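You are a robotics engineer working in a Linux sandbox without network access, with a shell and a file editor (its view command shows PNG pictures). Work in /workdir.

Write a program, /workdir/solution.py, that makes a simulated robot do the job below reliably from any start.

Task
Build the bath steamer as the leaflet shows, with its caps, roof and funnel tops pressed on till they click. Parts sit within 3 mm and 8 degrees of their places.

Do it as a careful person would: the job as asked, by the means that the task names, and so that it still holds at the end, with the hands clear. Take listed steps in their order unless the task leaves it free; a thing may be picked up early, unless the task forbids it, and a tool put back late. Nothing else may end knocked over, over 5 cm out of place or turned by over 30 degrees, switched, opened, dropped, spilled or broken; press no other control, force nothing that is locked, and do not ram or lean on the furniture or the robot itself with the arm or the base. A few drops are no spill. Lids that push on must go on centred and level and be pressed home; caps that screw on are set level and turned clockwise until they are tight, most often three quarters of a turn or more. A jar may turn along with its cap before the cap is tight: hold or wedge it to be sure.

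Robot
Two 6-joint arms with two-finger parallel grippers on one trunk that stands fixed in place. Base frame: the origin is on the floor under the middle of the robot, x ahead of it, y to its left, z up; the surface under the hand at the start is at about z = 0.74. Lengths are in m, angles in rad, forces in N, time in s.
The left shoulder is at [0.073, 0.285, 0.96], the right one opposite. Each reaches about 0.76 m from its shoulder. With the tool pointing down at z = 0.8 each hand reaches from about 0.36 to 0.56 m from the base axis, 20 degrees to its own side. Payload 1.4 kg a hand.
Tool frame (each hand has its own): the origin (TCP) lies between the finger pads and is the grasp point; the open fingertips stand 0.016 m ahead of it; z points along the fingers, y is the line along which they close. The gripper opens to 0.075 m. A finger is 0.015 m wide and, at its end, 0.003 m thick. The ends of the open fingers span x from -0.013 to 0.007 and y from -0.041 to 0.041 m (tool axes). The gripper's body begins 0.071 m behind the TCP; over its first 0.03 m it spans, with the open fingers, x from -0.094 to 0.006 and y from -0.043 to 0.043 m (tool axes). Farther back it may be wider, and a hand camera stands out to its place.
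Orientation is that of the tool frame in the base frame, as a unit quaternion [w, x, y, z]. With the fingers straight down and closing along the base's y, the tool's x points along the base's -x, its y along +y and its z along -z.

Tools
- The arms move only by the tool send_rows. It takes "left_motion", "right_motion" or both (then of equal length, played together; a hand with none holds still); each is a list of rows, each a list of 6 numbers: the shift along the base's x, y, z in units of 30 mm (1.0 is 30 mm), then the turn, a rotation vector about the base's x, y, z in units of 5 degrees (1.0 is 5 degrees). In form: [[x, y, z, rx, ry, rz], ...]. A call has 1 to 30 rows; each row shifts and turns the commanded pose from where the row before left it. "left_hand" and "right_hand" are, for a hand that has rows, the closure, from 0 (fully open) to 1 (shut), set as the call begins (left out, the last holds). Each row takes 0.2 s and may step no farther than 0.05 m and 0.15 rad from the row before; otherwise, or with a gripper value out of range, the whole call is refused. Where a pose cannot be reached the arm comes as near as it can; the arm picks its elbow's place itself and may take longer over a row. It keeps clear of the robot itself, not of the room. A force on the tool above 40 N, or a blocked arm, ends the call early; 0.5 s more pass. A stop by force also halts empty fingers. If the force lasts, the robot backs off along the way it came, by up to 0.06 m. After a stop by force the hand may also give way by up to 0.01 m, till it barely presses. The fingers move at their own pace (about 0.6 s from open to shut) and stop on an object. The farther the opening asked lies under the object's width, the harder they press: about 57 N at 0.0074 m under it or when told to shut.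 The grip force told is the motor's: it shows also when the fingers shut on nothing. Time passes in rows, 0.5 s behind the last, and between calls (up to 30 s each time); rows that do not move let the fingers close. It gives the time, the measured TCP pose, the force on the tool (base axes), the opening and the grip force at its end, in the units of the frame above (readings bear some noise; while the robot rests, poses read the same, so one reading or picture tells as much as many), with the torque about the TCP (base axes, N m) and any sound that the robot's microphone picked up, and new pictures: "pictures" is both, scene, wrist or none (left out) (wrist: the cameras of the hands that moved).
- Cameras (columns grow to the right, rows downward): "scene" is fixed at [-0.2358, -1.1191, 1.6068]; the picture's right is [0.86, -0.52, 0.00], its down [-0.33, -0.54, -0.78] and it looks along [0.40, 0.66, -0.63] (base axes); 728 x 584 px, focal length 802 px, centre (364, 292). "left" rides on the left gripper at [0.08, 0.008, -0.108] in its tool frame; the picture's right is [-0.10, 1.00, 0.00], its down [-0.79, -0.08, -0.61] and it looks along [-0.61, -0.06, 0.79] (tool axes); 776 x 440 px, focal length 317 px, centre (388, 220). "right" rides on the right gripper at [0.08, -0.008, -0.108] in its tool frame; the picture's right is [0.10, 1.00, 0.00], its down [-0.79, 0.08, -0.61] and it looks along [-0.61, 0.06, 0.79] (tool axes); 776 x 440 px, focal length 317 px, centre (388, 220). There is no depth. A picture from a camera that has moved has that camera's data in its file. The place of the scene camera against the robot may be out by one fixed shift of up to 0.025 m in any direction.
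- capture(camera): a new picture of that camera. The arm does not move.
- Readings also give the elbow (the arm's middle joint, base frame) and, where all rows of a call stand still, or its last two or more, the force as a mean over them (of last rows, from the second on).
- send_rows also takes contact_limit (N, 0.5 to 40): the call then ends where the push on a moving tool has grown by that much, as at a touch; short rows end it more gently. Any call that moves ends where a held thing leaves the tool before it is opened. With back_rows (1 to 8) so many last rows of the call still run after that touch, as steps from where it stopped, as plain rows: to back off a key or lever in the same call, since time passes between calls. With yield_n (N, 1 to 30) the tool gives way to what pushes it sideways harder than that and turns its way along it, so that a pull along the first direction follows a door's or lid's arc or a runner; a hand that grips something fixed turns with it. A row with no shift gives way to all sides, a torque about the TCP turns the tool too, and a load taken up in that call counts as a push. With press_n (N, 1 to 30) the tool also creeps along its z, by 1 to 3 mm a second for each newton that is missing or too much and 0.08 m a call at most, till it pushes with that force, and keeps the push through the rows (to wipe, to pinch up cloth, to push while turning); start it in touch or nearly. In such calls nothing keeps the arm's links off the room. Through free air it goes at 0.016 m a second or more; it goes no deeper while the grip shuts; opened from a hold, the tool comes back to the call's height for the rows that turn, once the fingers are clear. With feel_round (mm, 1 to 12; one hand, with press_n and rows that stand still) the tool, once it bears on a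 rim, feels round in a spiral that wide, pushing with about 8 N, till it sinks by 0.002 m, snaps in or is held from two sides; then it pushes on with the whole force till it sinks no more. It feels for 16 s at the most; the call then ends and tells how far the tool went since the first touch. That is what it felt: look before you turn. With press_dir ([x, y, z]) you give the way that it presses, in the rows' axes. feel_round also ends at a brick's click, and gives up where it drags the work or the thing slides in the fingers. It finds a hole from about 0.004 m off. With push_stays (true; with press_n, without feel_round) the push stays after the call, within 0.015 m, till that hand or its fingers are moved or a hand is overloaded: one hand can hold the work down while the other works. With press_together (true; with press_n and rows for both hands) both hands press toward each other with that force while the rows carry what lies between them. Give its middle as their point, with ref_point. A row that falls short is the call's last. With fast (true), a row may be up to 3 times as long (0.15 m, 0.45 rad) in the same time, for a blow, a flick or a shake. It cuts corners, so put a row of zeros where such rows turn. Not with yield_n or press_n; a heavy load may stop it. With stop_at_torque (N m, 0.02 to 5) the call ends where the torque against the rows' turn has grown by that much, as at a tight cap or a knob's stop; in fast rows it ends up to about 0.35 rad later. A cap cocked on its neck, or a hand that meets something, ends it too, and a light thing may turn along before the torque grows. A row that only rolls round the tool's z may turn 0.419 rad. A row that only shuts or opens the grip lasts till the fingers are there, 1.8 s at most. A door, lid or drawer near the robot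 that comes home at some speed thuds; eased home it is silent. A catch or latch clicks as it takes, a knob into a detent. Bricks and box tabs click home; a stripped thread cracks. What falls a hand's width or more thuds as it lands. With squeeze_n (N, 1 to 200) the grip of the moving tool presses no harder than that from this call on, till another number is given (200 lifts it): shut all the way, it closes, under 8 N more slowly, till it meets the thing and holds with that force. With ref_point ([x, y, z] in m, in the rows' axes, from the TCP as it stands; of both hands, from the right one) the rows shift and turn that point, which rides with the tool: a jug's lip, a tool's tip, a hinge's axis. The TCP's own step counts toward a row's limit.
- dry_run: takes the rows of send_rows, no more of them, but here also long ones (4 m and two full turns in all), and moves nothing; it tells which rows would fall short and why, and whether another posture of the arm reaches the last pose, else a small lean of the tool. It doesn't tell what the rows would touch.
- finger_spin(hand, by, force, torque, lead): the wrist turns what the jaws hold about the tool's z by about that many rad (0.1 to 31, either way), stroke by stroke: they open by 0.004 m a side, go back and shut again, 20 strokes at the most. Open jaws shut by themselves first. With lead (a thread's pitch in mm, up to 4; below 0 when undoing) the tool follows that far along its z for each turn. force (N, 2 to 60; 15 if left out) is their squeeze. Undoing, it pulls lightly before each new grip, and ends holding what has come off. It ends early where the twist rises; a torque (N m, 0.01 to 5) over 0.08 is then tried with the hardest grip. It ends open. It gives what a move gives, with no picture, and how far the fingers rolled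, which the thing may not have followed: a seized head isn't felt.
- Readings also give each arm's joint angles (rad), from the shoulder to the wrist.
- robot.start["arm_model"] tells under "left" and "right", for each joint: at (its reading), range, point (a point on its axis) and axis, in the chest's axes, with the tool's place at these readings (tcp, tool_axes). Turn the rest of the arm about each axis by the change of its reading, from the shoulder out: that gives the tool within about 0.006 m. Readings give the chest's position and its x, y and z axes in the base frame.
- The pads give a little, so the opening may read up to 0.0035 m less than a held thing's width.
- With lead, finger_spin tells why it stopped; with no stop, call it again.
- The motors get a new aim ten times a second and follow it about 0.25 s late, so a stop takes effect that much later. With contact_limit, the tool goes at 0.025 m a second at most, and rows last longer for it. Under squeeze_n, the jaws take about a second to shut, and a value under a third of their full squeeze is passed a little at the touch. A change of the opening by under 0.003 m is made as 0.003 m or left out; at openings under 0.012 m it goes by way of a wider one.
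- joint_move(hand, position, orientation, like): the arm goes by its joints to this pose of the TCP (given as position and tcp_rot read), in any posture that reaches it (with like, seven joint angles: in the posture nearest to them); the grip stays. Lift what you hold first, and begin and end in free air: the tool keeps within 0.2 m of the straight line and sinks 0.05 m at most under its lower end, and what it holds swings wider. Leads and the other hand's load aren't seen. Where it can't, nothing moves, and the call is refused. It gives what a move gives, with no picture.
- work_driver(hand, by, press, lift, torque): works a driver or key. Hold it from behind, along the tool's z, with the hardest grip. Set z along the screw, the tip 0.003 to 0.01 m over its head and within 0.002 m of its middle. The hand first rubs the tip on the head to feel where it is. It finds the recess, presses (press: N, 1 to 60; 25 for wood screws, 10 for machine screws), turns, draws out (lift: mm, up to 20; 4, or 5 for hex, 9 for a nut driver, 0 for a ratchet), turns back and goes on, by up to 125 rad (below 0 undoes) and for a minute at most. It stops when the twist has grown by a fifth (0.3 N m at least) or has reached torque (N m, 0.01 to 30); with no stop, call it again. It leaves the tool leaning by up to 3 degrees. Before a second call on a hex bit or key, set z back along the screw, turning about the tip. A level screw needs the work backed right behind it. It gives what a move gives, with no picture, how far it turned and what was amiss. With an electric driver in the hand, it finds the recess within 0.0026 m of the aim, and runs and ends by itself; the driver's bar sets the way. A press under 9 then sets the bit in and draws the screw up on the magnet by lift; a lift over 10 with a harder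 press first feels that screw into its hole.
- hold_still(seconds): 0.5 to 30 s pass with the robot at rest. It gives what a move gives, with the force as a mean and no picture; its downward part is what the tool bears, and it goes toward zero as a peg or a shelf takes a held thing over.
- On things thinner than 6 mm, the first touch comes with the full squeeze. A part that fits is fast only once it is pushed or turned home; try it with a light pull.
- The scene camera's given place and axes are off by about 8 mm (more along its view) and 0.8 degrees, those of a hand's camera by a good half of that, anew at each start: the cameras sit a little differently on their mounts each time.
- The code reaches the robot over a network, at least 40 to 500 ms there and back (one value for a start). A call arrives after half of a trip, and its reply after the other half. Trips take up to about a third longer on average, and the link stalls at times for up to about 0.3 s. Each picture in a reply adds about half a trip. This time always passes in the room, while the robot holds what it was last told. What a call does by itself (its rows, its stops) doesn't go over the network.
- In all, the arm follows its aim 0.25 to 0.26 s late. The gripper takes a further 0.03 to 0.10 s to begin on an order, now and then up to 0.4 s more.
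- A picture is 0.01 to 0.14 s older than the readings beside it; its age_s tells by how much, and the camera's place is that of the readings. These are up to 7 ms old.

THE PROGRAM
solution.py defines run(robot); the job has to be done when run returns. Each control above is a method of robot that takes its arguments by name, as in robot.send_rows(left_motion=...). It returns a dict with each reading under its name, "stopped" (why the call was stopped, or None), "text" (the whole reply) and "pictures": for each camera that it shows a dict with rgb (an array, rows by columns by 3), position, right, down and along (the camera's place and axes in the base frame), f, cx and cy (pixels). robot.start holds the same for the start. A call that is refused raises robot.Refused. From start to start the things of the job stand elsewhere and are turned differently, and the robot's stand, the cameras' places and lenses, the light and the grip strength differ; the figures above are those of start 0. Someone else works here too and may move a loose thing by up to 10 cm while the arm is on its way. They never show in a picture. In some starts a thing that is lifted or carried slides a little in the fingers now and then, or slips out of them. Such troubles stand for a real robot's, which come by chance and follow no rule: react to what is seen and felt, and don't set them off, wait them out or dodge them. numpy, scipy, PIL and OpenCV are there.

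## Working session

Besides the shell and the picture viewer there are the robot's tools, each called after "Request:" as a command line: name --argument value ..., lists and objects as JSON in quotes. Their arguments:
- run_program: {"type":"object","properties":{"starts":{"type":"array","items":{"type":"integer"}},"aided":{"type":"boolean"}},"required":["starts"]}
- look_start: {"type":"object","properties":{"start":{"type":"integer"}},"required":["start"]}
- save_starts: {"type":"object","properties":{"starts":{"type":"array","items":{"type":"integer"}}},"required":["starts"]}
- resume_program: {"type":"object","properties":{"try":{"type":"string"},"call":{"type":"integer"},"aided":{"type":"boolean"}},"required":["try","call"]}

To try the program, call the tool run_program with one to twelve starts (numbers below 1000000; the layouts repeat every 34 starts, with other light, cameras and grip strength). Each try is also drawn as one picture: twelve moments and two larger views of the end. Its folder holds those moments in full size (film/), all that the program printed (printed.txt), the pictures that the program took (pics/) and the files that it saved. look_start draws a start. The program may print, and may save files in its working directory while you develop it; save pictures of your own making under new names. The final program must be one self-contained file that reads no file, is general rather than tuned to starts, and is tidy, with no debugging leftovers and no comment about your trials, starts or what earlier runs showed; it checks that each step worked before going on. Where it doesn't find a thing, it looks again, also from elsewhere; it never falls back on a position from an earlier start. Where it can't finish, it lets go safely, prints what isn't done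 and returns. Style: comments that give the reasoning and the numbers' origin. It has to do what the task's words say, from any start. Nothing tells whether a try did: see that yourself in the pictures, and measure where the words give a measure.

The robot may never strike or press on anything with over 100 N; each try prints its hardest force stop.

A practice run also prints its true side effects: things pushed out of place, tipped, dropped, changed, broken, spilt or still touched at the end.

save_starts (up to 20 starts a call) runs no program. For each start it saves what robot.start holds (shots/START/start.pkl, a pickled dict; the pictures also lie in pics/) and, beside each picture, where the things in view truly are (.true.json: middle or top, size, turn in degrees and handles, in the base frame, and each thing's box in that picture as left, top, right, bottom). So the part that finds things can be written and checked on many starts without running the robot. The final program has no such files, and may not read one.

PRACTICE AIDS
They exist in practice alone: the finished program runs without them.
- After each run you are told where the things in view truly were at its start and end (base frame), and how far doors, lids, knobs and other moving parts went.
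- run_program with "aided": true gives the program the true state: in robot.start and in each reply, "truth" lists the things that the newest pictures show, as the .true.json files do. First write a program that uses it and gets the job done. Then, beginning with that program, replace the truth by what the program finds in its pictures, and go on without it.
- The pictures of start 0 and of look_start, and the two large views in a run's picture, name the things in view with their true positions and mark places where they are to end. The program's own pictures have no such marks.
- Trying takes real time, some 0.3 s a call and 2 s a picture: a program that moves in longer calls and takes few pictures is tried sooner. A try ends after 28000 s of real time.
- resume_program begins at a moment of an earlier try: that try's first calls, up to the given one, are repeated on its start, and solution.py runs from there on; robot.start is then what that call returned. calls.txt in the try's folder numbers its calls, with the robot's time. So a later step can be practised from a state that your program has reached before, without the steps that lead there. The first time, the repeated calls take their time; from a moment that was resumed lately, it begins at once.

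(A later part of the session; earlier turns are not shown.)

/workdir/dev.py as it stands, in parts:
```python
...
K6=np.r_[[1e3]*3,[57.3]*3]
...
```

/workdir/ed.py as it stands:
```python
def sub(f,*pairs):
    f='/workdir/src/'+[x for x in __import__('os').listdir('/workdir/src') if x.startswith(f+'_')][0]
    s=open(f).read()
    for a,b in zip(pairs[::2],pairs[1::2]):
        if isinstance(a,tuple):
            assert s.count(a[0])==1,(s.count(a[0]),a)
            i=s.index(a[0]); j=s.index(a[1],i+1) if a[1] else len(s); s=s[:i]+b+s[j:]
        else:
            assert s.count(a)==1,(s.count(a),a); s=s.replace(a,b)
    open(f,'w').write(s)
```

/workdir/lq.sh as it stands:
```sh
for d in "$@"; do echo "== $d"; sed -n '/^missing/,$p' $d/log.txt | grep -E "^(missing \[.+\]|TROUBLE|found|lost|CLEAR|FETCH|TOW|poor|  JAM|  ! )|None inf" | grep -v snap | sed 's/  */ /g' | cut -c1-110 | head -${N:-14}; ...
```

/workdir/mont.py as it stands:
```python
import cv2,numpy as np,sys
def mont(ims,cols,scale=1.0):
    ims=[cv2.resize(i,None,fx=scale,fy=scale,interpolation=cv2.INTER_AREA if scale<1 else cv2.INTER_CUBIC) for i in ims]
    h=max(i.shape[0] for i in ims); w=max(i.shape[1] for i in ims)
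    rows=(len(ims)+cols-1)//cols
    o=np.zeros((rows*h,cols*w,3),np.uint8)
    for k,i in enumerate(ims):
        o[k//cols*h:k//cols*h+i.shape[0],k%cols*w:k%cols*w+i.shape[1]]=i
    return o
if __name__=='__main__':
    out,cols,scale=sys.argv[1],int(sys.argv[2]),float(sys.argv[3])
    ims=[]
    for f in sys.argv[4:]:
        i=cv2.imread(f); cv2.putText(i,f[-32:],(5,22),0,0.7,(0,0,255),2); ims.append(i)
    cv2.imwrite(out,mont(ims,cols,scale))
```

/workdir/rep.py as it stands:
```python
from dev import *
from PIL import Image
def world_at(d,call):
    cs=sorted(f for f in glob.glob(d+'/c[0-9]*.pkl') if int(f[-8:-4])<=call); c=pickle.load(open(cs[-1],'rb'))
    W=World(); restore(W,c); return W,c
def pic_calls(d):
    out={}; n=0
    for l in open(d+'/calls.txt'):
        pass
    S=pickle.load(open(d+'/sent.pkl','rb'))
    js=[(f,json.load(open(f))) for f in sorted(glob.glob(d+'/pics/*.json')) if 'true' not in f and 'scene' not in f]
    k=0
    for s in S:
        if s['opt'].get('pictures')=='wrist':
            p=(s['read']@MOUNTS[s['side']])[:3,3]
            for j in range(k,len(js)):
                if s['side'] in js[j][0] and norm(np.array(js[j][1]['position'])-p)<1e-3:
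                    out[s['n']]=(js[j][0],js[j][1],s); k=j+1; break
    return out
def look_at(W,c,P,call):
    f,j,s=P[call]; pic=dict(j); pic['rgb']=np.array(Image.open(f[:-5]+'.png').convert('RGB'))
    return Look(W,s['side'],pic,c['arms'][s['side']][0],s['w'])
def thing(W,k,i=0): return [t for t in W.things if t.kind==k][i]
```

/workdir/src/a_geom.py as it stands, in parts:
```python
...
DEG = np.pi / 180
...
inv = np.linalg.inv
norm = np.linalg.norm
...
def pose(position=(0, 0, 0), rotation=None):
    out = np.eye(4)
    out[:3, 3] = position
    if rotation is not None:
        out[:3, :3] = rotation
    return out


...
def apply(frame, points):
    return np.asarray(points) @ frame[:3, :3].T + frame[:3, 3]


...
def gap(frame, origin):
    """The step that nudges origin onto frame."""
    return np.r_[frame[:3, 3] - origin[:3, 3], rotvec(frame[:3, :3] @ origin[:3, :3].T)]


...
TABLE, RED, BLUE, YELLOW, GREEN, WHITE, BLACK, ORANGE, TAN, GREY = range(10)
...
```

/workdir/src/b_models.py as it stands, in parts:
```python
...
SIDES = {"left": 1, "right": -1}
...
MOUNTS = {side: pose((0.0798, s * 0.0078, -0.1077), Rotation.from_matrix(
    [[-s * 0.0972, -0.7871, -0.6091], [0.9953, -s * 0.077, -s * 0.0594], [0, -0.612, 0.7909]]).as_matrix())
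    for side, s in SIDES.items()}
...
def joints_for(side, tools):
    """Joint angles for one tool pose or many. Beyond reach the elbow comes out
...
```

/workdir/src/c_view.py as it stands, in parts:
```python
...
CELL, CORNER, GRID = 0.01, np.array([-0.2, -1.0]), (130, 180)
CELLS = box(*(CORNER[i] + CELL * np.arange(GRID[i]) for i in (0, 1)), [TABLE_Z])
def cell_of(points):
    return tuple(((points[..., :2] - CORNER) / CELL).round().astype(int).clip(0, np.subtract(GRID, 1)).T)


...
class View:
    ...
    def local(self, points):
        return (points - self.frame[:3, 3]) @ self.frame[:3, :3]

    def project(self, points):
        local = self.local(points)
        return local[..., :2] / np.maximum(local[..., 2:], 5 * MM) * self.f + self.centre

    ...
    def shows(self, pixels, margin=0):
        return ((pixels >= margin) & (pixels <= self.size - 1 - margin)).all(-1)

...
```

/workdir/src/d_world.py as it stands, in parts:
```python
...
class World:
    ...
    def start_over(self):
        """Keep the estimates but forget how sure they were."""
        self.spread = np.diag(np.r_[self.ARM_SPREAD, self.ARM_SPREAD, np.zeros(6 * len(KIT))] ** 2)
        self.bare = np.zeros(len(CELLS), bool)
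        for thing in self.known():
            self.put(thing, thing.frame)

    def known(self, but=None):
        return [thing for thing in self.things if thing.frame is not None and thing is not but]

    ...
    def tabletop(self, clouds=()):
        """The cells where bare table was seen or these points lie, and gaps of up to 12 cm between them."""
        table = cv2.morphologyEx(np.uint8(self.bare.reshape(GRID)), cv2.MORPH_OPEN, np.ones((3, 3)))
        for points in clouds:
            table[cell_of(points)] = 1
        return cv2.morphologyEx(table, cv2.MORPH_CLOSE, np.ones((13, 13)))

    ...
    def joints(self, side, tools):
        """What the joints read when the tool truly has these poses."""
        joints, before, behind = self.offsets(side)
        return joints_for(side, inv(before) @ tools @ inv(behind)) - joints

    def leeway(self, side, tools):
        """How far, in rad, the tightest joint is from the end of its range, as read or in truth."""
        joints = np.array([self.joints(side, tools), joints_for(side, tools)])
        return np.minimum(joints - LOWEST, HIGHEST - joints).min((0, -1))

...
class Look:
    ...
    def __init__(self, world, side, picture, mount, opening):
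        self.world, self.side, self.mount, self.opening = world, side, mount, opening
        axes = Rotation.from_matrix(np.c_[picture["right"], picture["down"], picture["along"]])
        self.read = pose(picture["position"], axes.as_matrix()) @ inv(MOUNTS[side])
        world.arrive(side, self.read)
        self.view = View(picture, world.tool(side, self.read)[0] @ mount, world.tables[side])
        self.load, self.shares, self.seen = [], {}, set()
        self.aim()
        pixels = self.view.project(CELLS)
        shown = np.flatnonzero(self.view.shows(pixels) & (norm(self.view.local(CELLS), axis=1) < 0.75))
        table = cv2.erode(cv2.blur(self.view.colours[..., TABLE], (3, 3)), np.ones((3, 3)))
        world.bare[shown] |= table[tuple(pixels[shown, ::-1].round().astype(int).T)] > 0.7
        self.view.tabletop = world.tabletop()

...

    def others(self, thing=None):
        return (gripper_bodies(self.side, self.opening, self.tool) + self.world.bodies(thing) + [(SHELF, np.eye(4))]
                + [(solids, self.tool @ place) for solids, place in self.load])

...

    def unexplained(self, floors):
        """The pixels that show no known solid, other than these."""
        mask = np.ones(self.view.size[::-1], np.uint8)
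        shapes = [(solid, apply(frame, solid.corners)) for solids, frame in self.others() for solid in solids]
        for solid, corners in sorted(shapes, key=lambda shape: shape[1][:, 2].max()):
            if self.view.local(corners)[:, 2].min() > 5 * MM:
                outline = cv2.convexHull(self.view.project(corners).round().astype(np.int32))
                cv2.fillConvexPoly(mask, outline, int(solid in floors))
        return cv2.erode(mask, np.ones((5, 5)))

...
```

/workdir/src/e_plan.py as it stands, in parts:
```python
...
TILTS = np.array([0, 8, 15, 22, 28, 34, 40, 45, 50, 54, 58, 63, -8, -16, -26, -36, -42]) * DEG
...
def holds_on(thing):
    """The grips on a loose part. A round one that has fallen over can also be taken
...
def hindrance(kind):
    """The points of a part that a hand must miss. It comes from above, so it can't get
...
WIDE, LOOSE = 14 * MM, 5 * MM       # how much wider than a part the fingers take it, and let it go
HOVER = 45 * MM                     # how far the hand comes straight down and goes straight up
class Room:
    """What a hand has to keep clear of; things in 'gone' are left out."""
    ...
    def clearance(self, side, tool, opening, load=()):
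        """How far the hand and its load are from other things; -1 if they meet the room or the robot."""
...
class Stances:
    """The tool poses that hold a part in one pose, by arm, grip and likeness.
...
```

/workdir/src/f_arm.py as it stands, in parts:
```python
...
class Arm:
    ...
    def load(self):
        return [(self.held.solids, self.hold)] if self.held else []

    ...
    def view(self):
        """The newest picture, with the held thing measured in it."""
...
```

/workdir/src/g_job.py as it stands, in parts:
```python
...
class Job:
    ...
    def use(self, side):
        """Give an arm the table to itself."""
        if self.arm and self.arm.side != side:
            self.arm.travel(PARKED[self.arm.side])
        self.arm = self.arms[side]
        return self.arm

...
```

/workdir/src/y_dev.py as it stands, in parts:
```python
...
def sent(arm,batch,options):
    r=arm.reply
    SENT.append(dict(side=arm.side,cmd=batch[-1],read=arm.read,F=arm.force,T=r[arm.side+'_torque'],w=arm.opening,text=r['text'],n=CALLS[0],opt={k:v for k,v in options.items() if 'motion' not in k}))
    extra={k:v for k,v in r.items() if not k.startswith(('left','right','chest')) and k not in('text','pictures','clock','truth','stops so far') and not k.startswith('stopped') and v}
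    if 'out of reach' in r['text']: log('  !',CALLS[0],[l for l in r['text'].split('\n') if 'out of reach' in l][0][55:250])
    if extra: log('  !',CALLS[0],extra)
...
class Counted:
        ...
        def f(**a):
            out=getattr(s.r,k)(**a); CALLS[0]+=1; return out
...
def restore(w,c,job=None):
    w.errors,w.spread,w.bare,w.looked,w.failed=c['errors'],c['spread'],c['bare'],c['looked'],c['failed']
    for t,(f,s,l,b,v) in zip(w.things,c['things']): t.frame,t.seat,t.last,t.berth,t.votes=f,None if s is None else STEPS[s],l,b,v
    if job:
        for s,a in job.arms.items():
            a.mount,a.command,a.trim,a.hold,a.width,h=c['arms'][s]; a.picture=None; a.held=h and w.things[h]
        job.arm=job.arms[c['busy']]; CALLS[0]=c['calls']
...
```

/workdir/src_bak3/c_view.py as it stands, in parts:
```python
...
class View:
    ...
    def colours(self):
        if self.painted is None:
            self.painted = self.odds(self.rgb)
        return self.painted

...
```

View /workdir/tab.png

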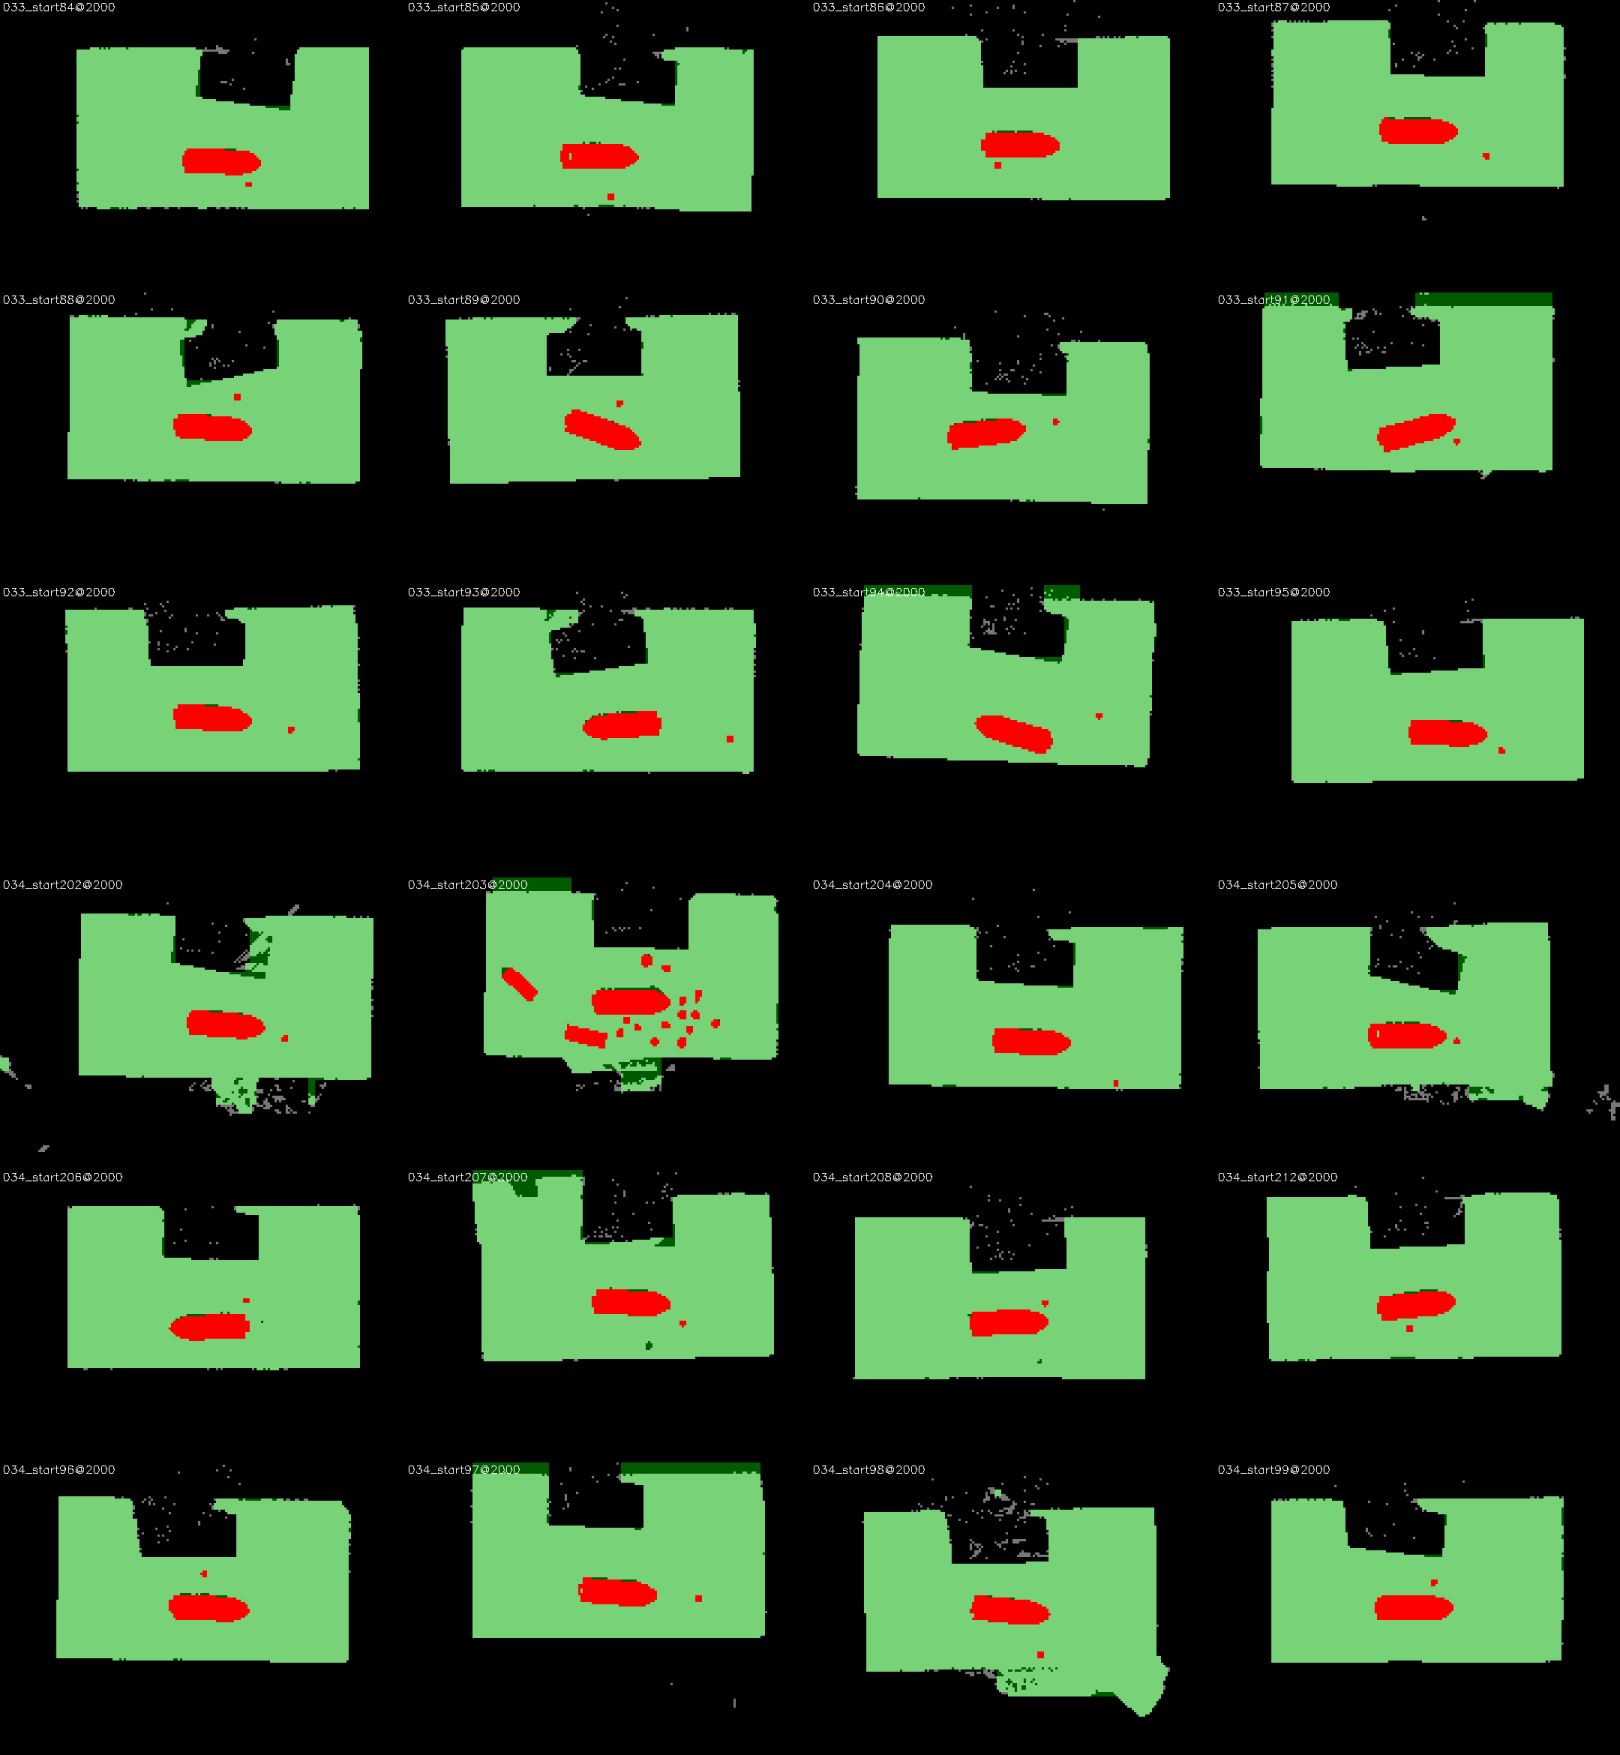

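```bash
cd /workdir && cat dev.py; cat > t42.py <<'E'
from rep import *
for a in sys.argv[1:]:
    d='runs/'+a; W,c=world_at(d,2000); P=pic_calls(d)
    edge=np.median([np.flatnonzero(col)[0] for col in W.tabletop().T if col.any()][-50:])*CELL+CORNER[0]
    tiles=[]
    for n in sorted(P):
        W.bare[:]=False; L=look_at(W,c,P,n)
        bad=(W.bare&(CELLS[:,0]<edge-.03)).sum()
        if bad>25:
            print(a,n,L.side,bad,(L.view.table*100).round(1),(np.median(W.tables[L.side],0)*100).round(1))
            tiles.append((bad,np.hstack([L.view.rgb[::-2,::-2,::-1],np.repeat(L.view.colours[::-2,::-2,:1],3,2)*255])))
    tiles.sort(key=lambda t:-t[0])
    if tiles: cv2.imwrite('bad_%s.png'%a,np.hstack([t[1] for t in (tiles*2)[:2]]))
E
python3 t42.py 034_start98 034_start202 > /tmp/a & python3 t42.py 034_start203 034_start205; wait; cat /tmp/a; python3 mont.py bad.png 1 1 bad_034*.png
```

```text
import glob,pickle,time,json,sys,os
for f in sorted(glob.glob('/workdir/src/[a-y]_*.py')): exec(compile(open(f).read(),f,'exec'))
from mont import mont
np.set_printoptions(precision=3,suppress=True,linewidth=200)
K6=np.r_[[1e3]*3,[57.3]*3]
NAMES={'steamer hull':'hull','paddle wheel':'wheel','saloon':'saloon','upper deck':'deck','wheelhouse':'wheelhouse','lifebuoy':'lifebuoy','red funnel ring':'red ring','blue funnel ring':'blue ring','white funnel ring':'white ring','toy captain':'captain','toy sailor':'sailor','mast':'mast','bearing cap':'cap','wheelhouse roof':'roof','funnel top':'funnel top'}
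def truepose(t):
    n=NAMES[t['name']]; T=upright(*t['centre'][:2],t['yaw']*DEG)@rests(n)[0]
    if n=='mast': T=T@pose((.010,0,0))
    if n=='deck': T=T@pose((-.0021,0,0))
    return n,T
034_start203 14 left 65 [  3.9 -19.2 507.4] [  3.7 -18.6 509.4]
034_start203 19 left 28 [  3.8 -18.1 509.9] [  3.8 -18.7 508.9]
034_start205 5 right 33 [  0.5 -15.  527.7] [  0.6 -14.8 522. ]
034_start205 402 right 106 [  1.5 -14.  518.9] [  1.6 -16.  512.5]
034_start205 512 right 34 [  1.5 -15.8 519.2] [  1.5 -15.8 513.6]
034_start205 525 right 27 [  1.4 -15.3 520.6] [  1.5 -15.6 513.6]
034_start98 31 left 179 [  1.8 -17.1 525.8] [  2.  -18.1 518.9]
034_start98 100 left 40 [  1.3 -16.9 525.2] [  1.8 -17.7 520.5]
034_start98 137 right 127 [  4.9 -18.  510.2] [  4.2 -17.8 508. ]
034_start98 140 right 94 [  4.9 -17.9 508.9] [  4.4 -17.8 508.6]
034_start98 366 right 40 [  4.7 -16.6 507.1] [  4.4 -18.5 507.4]
034_start98 386 right 136 [  4.7 -16.6 511.9] [  4.4 -18.5 507.4]
034_start98 396 right 410 [  4.3 -17.4 520.3] [  4.4 -18.4 507.5]
034_start98 409 right 250 [  4.2 -17.3 517.9] [  4.4 -18.4 507.5]
034_start202 14 left 65 [  1.5 -15.6 517.3] [  1.3 -15.6 518. ]
034_start202 113 left 41 [  1.3 -13.7 535.7] [  1.2 -15.6 518.4][ WARN:0@28.179] global loadsave.cpp:1063 imwrite_ Unsupported depth image for selected encoder is fallbacked to CV_8U.
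[ WARN:0@31.499] global loadsave.cpp:1063 imwrite_ Unsupported depth image for selected encoder is fallbacked to CV_8U.
```

View /workdir/bad.png

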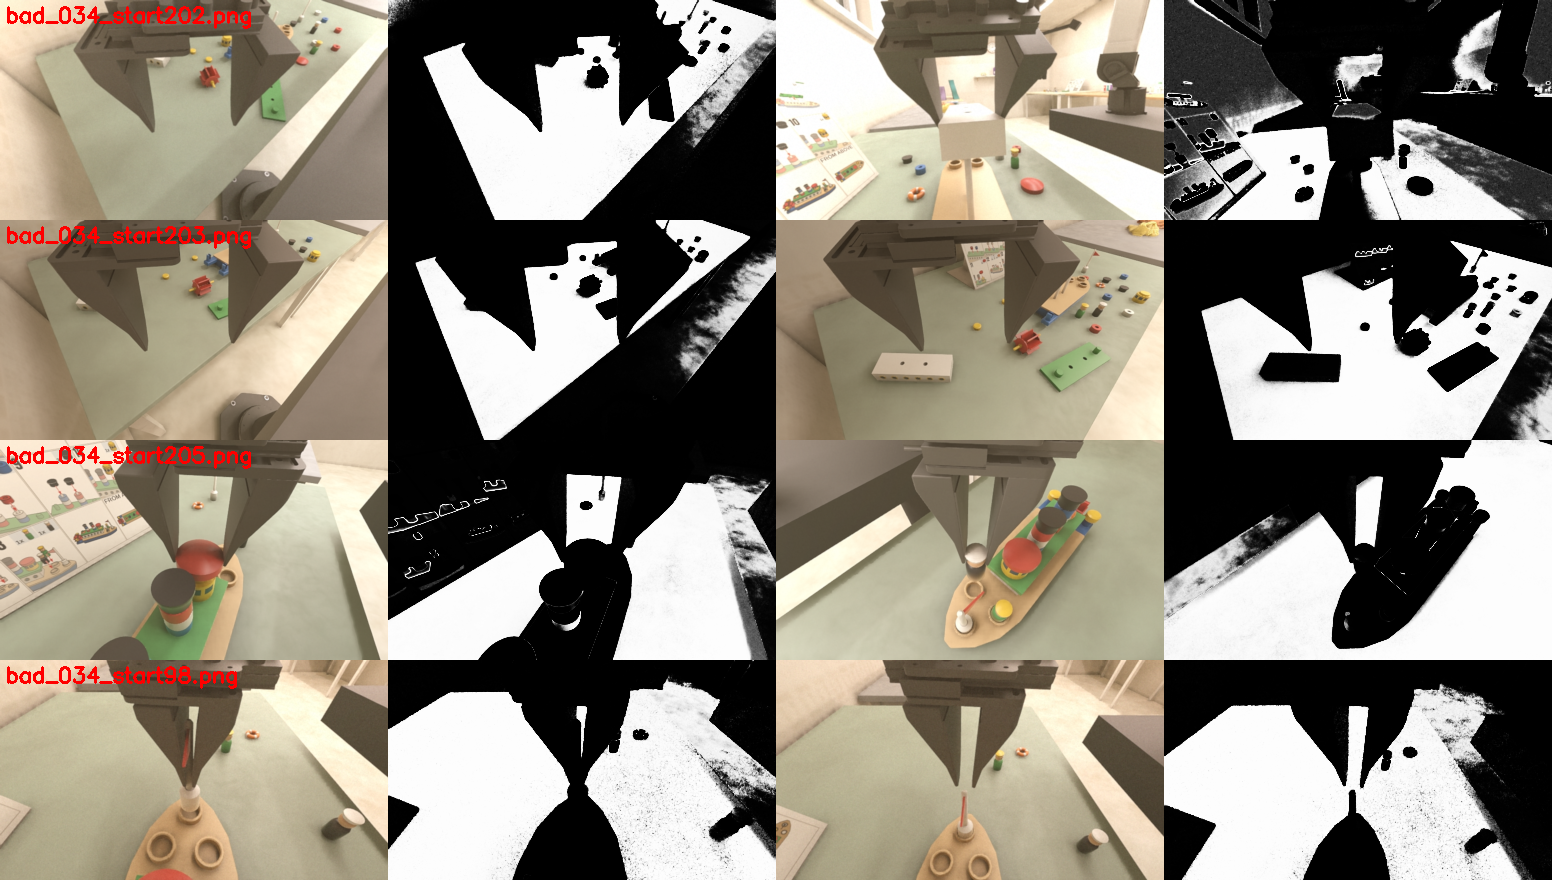

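```bash
cd /workdir && cat > t43.py <<'E'
from rep import *
W,c=world_at('runs/034_start203',146)
th=[t for t in W.known() if t.kind=='cap'][0]; print(th.frame[:3,3])
R=Room(W,[th]); H=holds_on(th); S=Stances(R,'cap',th.frame,H)
for si,side in enumerate(SIDES):
  for gi,g in enumerate(H[:17]):
    T=S.tools[gi]; hi=T.copy(); hi[:,2,3]+=HOVER
    l0,l1=W.leeway(side,T),W.leeway(side,hi); k=np.minimum(l0,l1).argmax()
    if l0.max()>-.3: print(side,round(TILTS[gi]/DEG),'leeway %.2f %.2f'%(l0[k],l1[k]),W.joints(side,T[k]),joints_for(side,T[k]),'clear',R.clearance(side,T[k],g.width+WIDE))
E
python3 t43.py; python3 -c "
import pickle
s=pickle.load(open('/workdir/shots/100/start.pkl','rb'))
for j in s['arm_model']['right']['joints'] if 'joints' in s['arm_model']['right'] else []: print(j['range'])"
```

```text
[ 0.726 -0.04   0.74 ]
left 0 leeway -0.26 -0.26 [0.437 1.509 0.253 1.343 1.588 0.465] [0.447 1.521 0.24  1.38  1.571 0.456] clear -1.0
left 8 leeway -0.26 -0.26 [0.451 1.5   0.253 1.227 1.651 0.476] [0.461 1.513 0.24  1.263 1.634 0.467] clear 0.03
left 15 leeway -0.26 -0.26 [0.465 1.497 0.253 1.122 1.708 0.48 ] [0.475 1.511 0.24  1.157 1.691 0.47 ] clear 0.03
left 22 leeway -0.26 -0.26 [0.479 1.5   0.253 1.011 1.767 0.479] [0.489 1.514 0.24  1.046 1.751 0.467] clear 0.023441570605504454
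left 28 leeway -0.26 -0.26 [0.491 1.506 0.253 0.911 1.819 0.472] [0.502 1.521 0.24  0.946 1.802 0.46 ] clear 0.014426862197913864
left 34 leeway -0.26 -0.26 [0.504 1.517 0.253 0.806 1.87  0.46 ] [0.515 1.533 0.24  0.84  1.854 0.447] clear 0.0005806758628517025
left 40 leeway -0.26 -0.26 [0.517 1.534 0.253 0.694 1.922 0.442] [0.528 1.55  0.24  0.727 1.906 0.428] clear -0.0021008779218145424
left 45 leeway -0.26 -0.26 [0.528 1.551 0.253 0.594 1.964 0.423] [0.539 1.568 0.24  0.626 1.948 0.408] clear -0.006240095221026337
left 50 leeway -0.26 -0.26 [0.539 1.573 0.253 0.489 2.005 0.398] [0.55  1.591 0.24  0.52  1.989 0.382] clear -0.005651622076774315
left 54 leeway -0.26 -0.26 [0.547 1.594 0.253 0.399 2.037 0.375] [0.558 1.612 0.24  0.43  2.02  0.358] clear -1.0
left 58 leeway -0.26 -0.26 [0.555 1.617 0.253 0.306 2.067 0.349] [0.566 1.635 0.24  0.335 2.05  0.331] clear -1.0
left 63 leeway -0.26 -0.26 [0.565 1.649 0.253 0.182 2.103 0.311] [0.576 1.669 0.24  0.211 2.085 0.292] clear -1.0
left -8 leeway -0.26 -0.26 [0.424 1.521 0.253 1.458 1.529 0.447] [0.433 1.533 0.24  1.495 1.511 0.439] clear -1.0
left -16 leeway -0.26 -0.26 [0.412 1.537 0.253 1.57  1.474 0.423] [0.421 1.549 0.24  1.607 1.455 0.416] clear -1.0
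left -26 leeway -0.26 -0.26 [0.34  1.561 0.253 1.596 1.243 0.835] [0.35  1.571 0.24  1.63  1.225 0.83 ] clear 0.03
left -36 leeway -0.26 -0.26 [0.302 1.59  0.253 1.632 1.064 0.924] [0.311 1.6   0.24  1.665 1.047 0.92 ] clear 0.03
left -42 leeway -0.26 -0.26 [0.275 1.609 0.253 1.591 0.925 1.05 ] [0.284 1.619 0.24  1.624 0.908 1.047] clear -1.0
right 0 leeway -0.26 -0.26 [0.381 1.516 0.238 1.316 1.598 0.39 ] [0.352 1.519 0.24  1.382 1.571 0.342] clear -1.0
right 8 leeway -0.26 -0.26 [0.392 1.507 0.238 1.194 1.647 0.399] [0.363 1.511 0.24  1.26  1.619 0.351] clear 0.03
right 15 leeway -0.26 -0.26 [0.403 1.504 0.238 1.083 1.692 0.401] [0.374 1.508 0.24  1.148 1.663 0.353] clear 0.03
right 22 leeway -0.26 -0.26 [0.414 1.506 0.238 0.967 1.738 0.399] [0.386 1.512 0.24  1.03  1.709 0.351] clear 0.026458314322525024
right 28 leeway -0.26 -0.26 [0.424 1.513 0.238 0.862 1.779 0.393] [0.396 1.519 0.24  0.924 1.749 0.345] clear 0.00899540243508708
right 34 leeway -0.26 -0.26 [0.435 1.525 0.238 0.752 1.819 0.383] [0.406 1.532 0.24  0.813 1.789 0.335] clear -0.0018242590176159729
right 40 leeway -0.26 -0.26 [0.445 1.542 0.238 0.635 1.86  0.368] [0.417 1.551 0.24  0.694 1.829 0.32 ] clear -0.004747082202972208
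right 45 leeway -0.26 -0.26 [0.454 1.561 0.238 0.532 1.892 0.352] [0.426 1.571 0.24  0.589 1.861 0.303] clear -0.0075186389928730835
right 50 leeway -0.26 -0.26 [0.463 1.584 0.238 0.424 1.924 0.332] [0.435 1.596 0.24  0.479 1.893 0.284] clear -0.009246765903316361
right 54 leeway -0.26 -0.26 [0.47  1.606 0.238 0.333 1.949 0.313] [0.442 1.619 0.24  0.387 1.917 0.265] clear -1.0
right 58 leeway 0.07 0.10 [0.407 1.473 0.575 0.011 1.622 0.058] [0.375 1.448 0.658 0.023 1.585 0.009] clear -1.0
right 63 leeway 0.30 0.33 [ 0.408  1.399  0.8   -0.227  1.624  0.056] [ 0.375  1.391  0.852 -0.201  1.586  0.008] clear -1.0
right -8 leeway -0.26 -0.26 [0.371 1.529 0.238 1.435 1.552 0.376] [0.341 1.532 0.24  1.502 1.526 0.329] clear -1.0
right -16 leeway -0.26 -0.26 [0.361 1.546 0.238 1.551 1.509 0.358] [0.331 1.549 0.24  1.618 1.483 0.311] clear -1.0
right -26 leeway -0.26 -0.26 [ 0.514  1.57   0.238  1.608  1.9   -0.647] [ 0.484  1.573  0.24   1.673  1.873 -0.694] clear 0.03
right -36 leeway -0.26 -0.26 [ 0.571  1.598  0.238  1.59   2.129 -0.894] [ 0.543  1.601  0.24   1.654  2.102 -0.94 ] clear 0.03
right -42 leeway -0.26 -0.26 [ 0.599  1.617  0.238  1.545  2.267 -1.022] [ 0.571  1.621  0.24   1.608  2.239 -1.069] clear -1.0
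```

```bash
cd /workdir && cat > /tmp/e2.py <<'E'
from ed import sub
sub('d',
'        self.bare = np.zeros(len(CELLS), bool)\n','        self.bare = np.zeros(len(CELLS))      # for each cell, the votes for its being table less those against\n',
'np.uint8(self.bare.reshape(GRID))','np.uint8(self.bare.reshape(GRID) > 0)',
('''        pixels = self.view.project(CELLS)
''','''        self.view.tabletop = world.tabletop()'''),'''        self.vote_on_table()
''',
'''    def others(self, thing=None):''','''    def vote_on_table(self):
        """Floor, walls and leaflet are pale. Where their red is burnt out, they turn as green as the table."""
        view = self.view
        pixels, burnt = view.project(CELLS), view.rgb[..., 0] > 245
        shown = np.flatnonzero(view.shows(pixels) & (norm(view.local(CELLS), axis=1) < 0.75))
        pale = np.maximum(view.colours[..., WHITE] + view.colours[..., TAN], burnt) * self.unexplained()
        for odds, vote in ((view.colours[..., TABLE] * ~burnt, 1), (pale, -0.5)):
            odds = cv2.erode(cv2.blur(odds, (3, 3)), np.ones((3, 3)))
            self.world.bare[shown] += vote * (odds[tuple(pixels[shown, ::-1].round().astype(int).T)] > 0.7)

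    def others(self, thing=None):''',
'def unexplained(self, floors):','def unexplained(self, floors=()):')
sub('y',"c['spread'],c['bare'],c['looked']","c['spread'],c['bare']*1.0,c['looked']")
E
PYTHONPATH=/workdir python3 /tmp/e2.py; cat > t44.py <<'E'
from rep import *
def draw(W,a):
    R=Room(W)
    im=np.zeros(GRID+(3,),'u1'); im[W.tabletop([apply(t.frame,hindrance(t.kind)) for t in W.known()])>0]=(0,90,0); im[W.bare.reshape(GRID)>0]+=np.uint8((120,120,120)); im[W.bare.reshape(GRID)<0]+=np.uint8((90,0,0))
    im[cell_of(R.points)]=(0,0,255)
    im=cv2.resize(im[:20:-1,::-1],None,fx=2,fy=2,interpolation=0).copy(); cv2.putText(im,a,(3,210),0,.5,(255,255,255)); return im
for a in sys.argv[1:]:
    d='runs/'+a; P=pic_calls(d); first=min(int(f[-8:-4]) for f in glob.glob(d+'/c[0-9]*.pkl'))
    W,c=world_at(d,first); W.bare[:]=0
    for n in sorted(P):
        if n<=first: look_at(W,c,P,n)
    W.bare[:]=0
    for n in sorted(P):
        if n<=first: look_at(W,c,P,n)
    cv2.imwrite('/tmp/ta_%s.png'%a,draw(W,a)); bare,tables=W.bare,W.tables
    for n in sorted(P):
        if n>first:
            W,c=world_at(d,n); W.bare,W.tables=bare,tables; look_at(W,c,P,n)
    cv2.imwrite('/tmp/tb_%s.png'%a,draw(W,a))
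E
time (python3 t44.py $(ls runs | grep -E "^033") & python3 t44.py $(ls runs | grep -E "^034"); wait); python3 - <<'E'
import cv2,glob,numpy as np
for k in 'ab':
    ims=[cv2.imread(f) for f in sorted(glob.glob('/tmp/t%s_03*.png'%k))]
    cv2.imwrite('/workdir/tab%s.png'%k,np.vstack([np.hstack(ims[i:i+4]) for i in range(0,len(ims),4)]))
E
```

```text
real	8m17.333s
user	14m0.884s
sys	1m43.959s
```

View /workdir/taba.png

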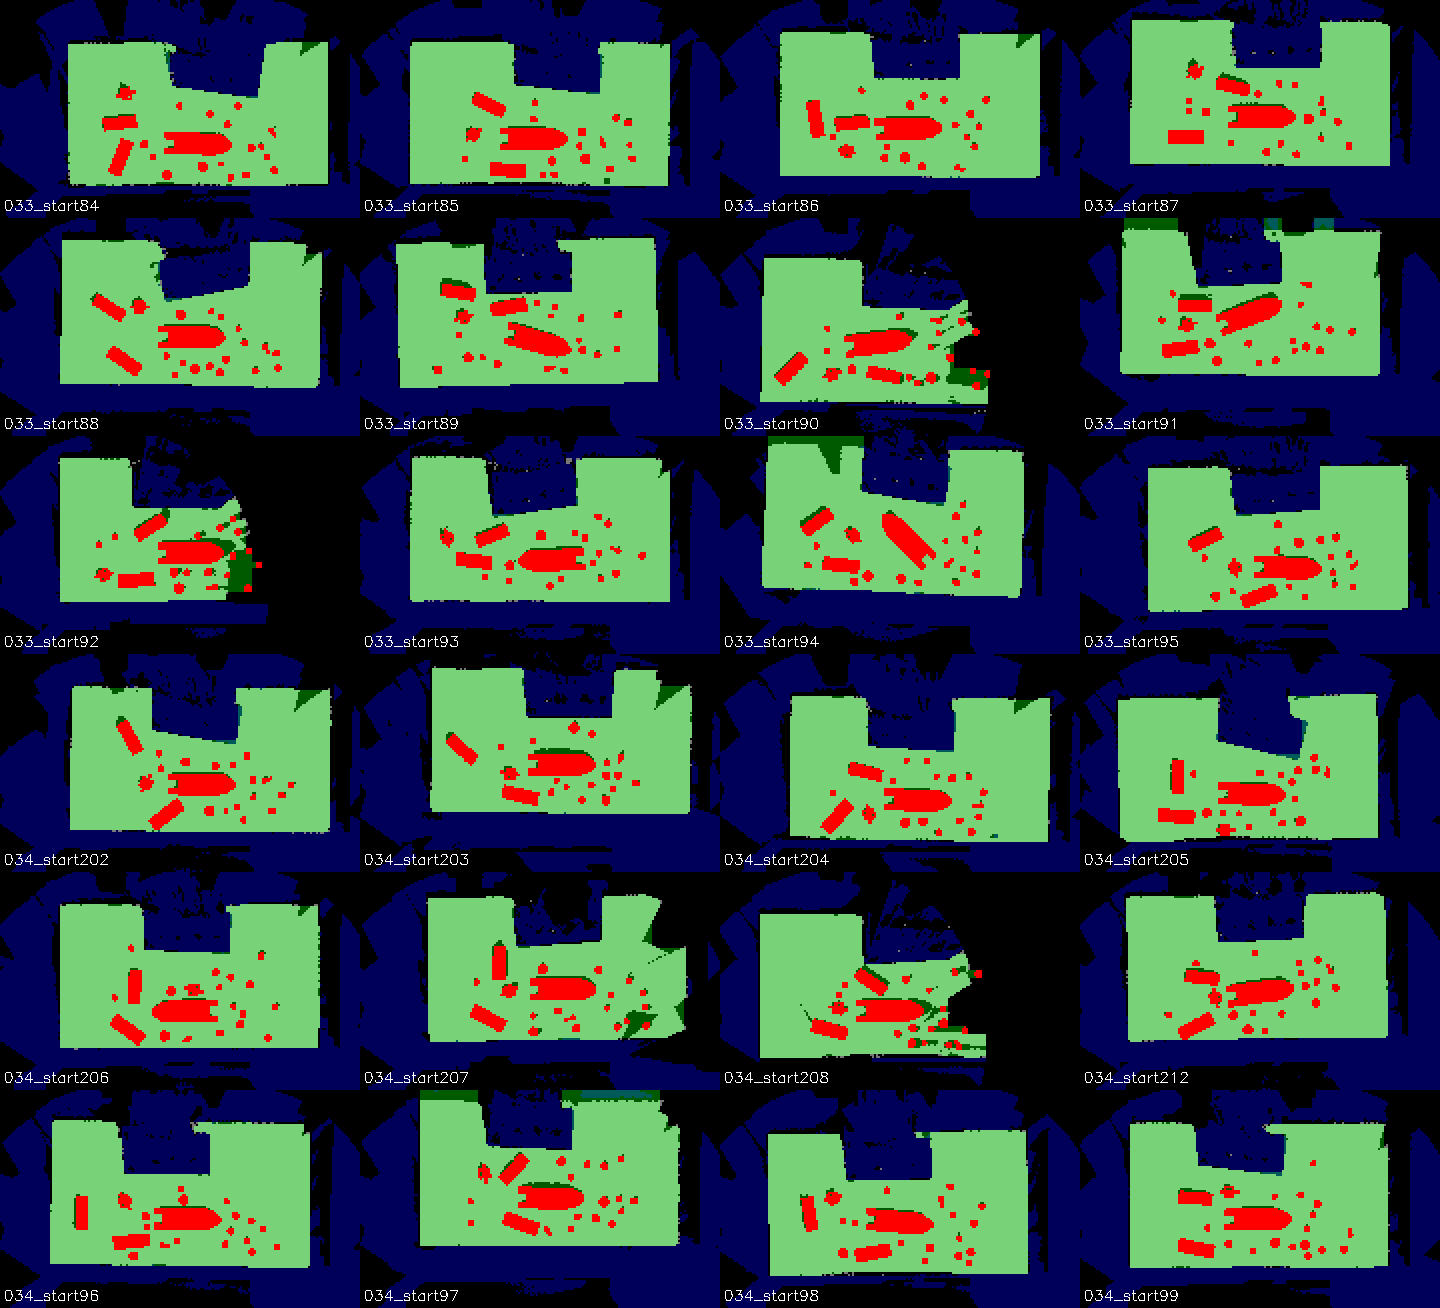

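View /workdir/tabb.png

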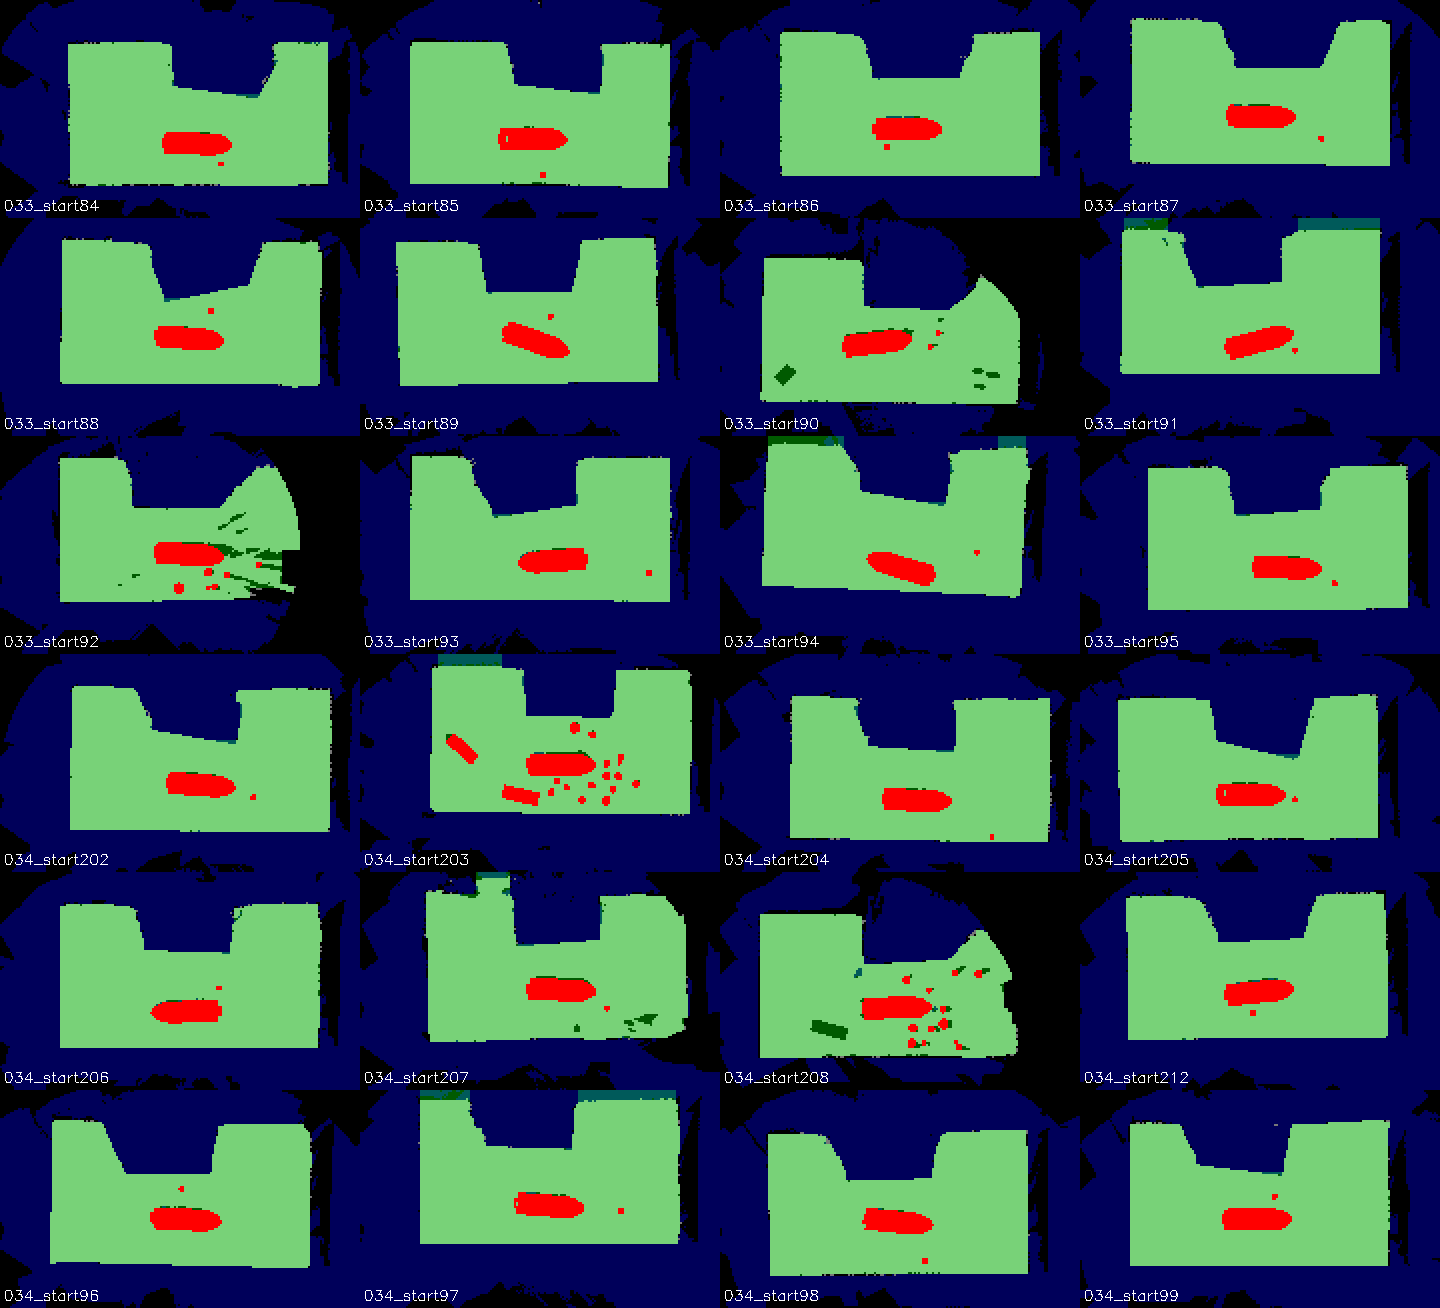

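```bash
cd /workdir && cat > t45.py <<'E'
from rep import *
for a in sys.argv[1:]:
    d='runs/'+a; S=[s for s in pickle.load(open(d+'/sent.pkl','rb')) if s['opt'].get('pictures')=='wrist']; P=pic_calls(d)
    js=[(f,json.load(open(f))) for f in sorted(glob.glob(d+'/pics/*.json')) if 'true' not in f and 'scene' not in f]
    print(a,len(S),len(P),len(js))
    for side in SIDES:
        J=[pose(j['position'],Rotation.from_matrix(np.c_[j['right'],j['down'],j['along']]).as_matrix()) for f,j in js if side in f]
        G=[]
        for s in S:
            if s['side']==side: G.append(min((gap(inv(s['read'])@T,MOUNTS[side])*K6 for T in J),key=norm))
        print('  ',side,np.median(G,0),np.percentile(np.abs(np.array(G)-np.median(G,0)),90,axis=0))
E
python3 t45.py 033_start90 033_start92 034_start207 034_start208 034_start96 033_start89
```

```text
033_start90 146 54 148
   left [-0.371  0.109 -0.396  0.009 -0.021  0.151] [0.402 0.636 0.349 0.101 0.095 0.083]
   right [ 1.626 -0.306  1.502  0.03  -0.046  0.097] [0.468 0.394 0.335 0.12  0.103 0.079]
033_start92 157 36 161
   left [-0.457 -0.112 -0.304  0.003  0.014  0.029] [0.404 0.587 0.44  0.087 0.067 0.087]
   right [ 1.483 -0.257  1.411 -0.029 -0.018  0.019] [0.47  0.397 0.292 0.082 0.102 0.088]
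034_start207 144 33 146
   left [-0.336  0.385 -0.349 -0.021  0.061 -0.065] [0.422 0.51  0.325 0.095 0.086 0.084]
   right [ 0.751 -0.075  0.98  -0.05   0.049 -0.085] [0.357 0.391 0.331 0.134 0.132 0.09 ]
034_start208 175 33 178
   left [-0.279  0.456 -0.492  0.026  0.006 -0.033] [0.741 0.736 0.308 0.065 0.073 0.065]
   right [ 3.056 -0.36   2.857 -0.01   0.003 -0.073] [1.937 0.694 1.413 0.213 0.449 0.139]
034_start96 140 138 142
   left [ 0.106  0.141 -0.618 -0.028  0.006 -0.083] [0.595 0.525 0.259 0.085 0.071 0.069]
   right [ 0.054  0.085  0.467 -0.049 -0.024 -0.118] [0.333 0.313 0.253 0.084 0.09  0.07 ]
033_start89 168 168 170
   left [-0.19   0.166 -0.309 -0.002  0.032  0.021] [0.446 0.456 0.279 0.096 0.103 0.065]
   right [ 0.072 -0.086  0.206 -0.038  0.015  0.013] [0.338 0.353 0.271 0.087 0.099 0.078]
```

```bash
cd /workdir && cat runs/034_start208/pics/004_right.json | tr -d '\n ' | cut -c1-600; echo; ./lq.sh runs/034_* | grep -v -A100 start203 | head -0; for d in runs/03[234]_*; do echo -n "$(basename $d|cut -c10-):$(grep -c JAM $d/log.txt) "; done; echo; cat > t46.py <<'E'
from rep import *
import matplotlib; matplotlib.use('Agg'); import matplotlib.pyplot as plt
fig,ax=plt.subplots(len(sys.argv)-1,3,figsize=(16,3*(len(sys.argv)-1)))
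for r,a in enumerate(sys.argv[1:]):
    d='runs/'+a; S=[s for s in pickle.load(open(d+'/sent.pkl','rb')) if s['opt'].get('pictures')=='wrist']
    js=[(f,json.load(open(f))) for f in sorted(glob.glob(d+'/pics/*.json')) if 'true' not in f and 'scene' not in f]
    side='right'
    J=[pose(j['position'],Rotation.from_matrix(np.c_[j['right'],j['down'],j['along']]).as_matrix()) for f,j in js if side in f]
    G=[];N=[];TL=[]
    for s in S:
        if s['side']==side: G.append(min((gap(inv(s['read'])@T,MOUNTS[side])*K6 for T in J),key=lambda g:norm(g*[1,1,1,8,8,8]))); N.append(s['n']); TL.append(np.arctan2(-s['read'][2,0],-s['read'][2,2])/DEG)
    G=np.array(G); ax[r,0].plot(N,G[:,:3],'.-'); ax[r,1].plot(N,G[:,3:],'.-'); ax[r,2].plot(TL,G[:,:3],'.'); ax[r,0].set_title(a)
plt.tight_layout(); plt.savefig('off.png',dpi=80)
E
python3 t46.py 033_start92 034_start208 034_start96
```

```text
{"position":[0.1328,-0.4414,1.0758],"right":[0.1669,0.9859,0.003],"down":[0.7829,-0.1343,0.6075],"along":[0.5994,-0.099,-0.7943],"f":316.8,"cx":388.0,"cy":220.0,"age_s":0.022}

41:0 57:0 66:0 73:0 74:0 77:0 78:0 79:0 80:0 81:0 82:0 83:0 84:0 85:0 86:0 87:0 88:1 89:3 90:1 91:0 92:5 93:0 94:0 95:0 202:2 203:0 204:0 205:0 206:0 207:0 208:16 212:0 96:0 97:0 98:0 99:1 Traceback (most recent call last):
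  File "/workdir/t46.py", line 2, in <module>
    import matplotlib; matplotlib.use('Agg'); import matplotlib.pyplot as plt
    ^^^^^^^^^^^^^^^^^
ModuleNotFoundError: No module named 'matplotlib'
```

View /workdir/off.png

```text
The path /workdir/off.png does not exist. Please provide a valid path.
```

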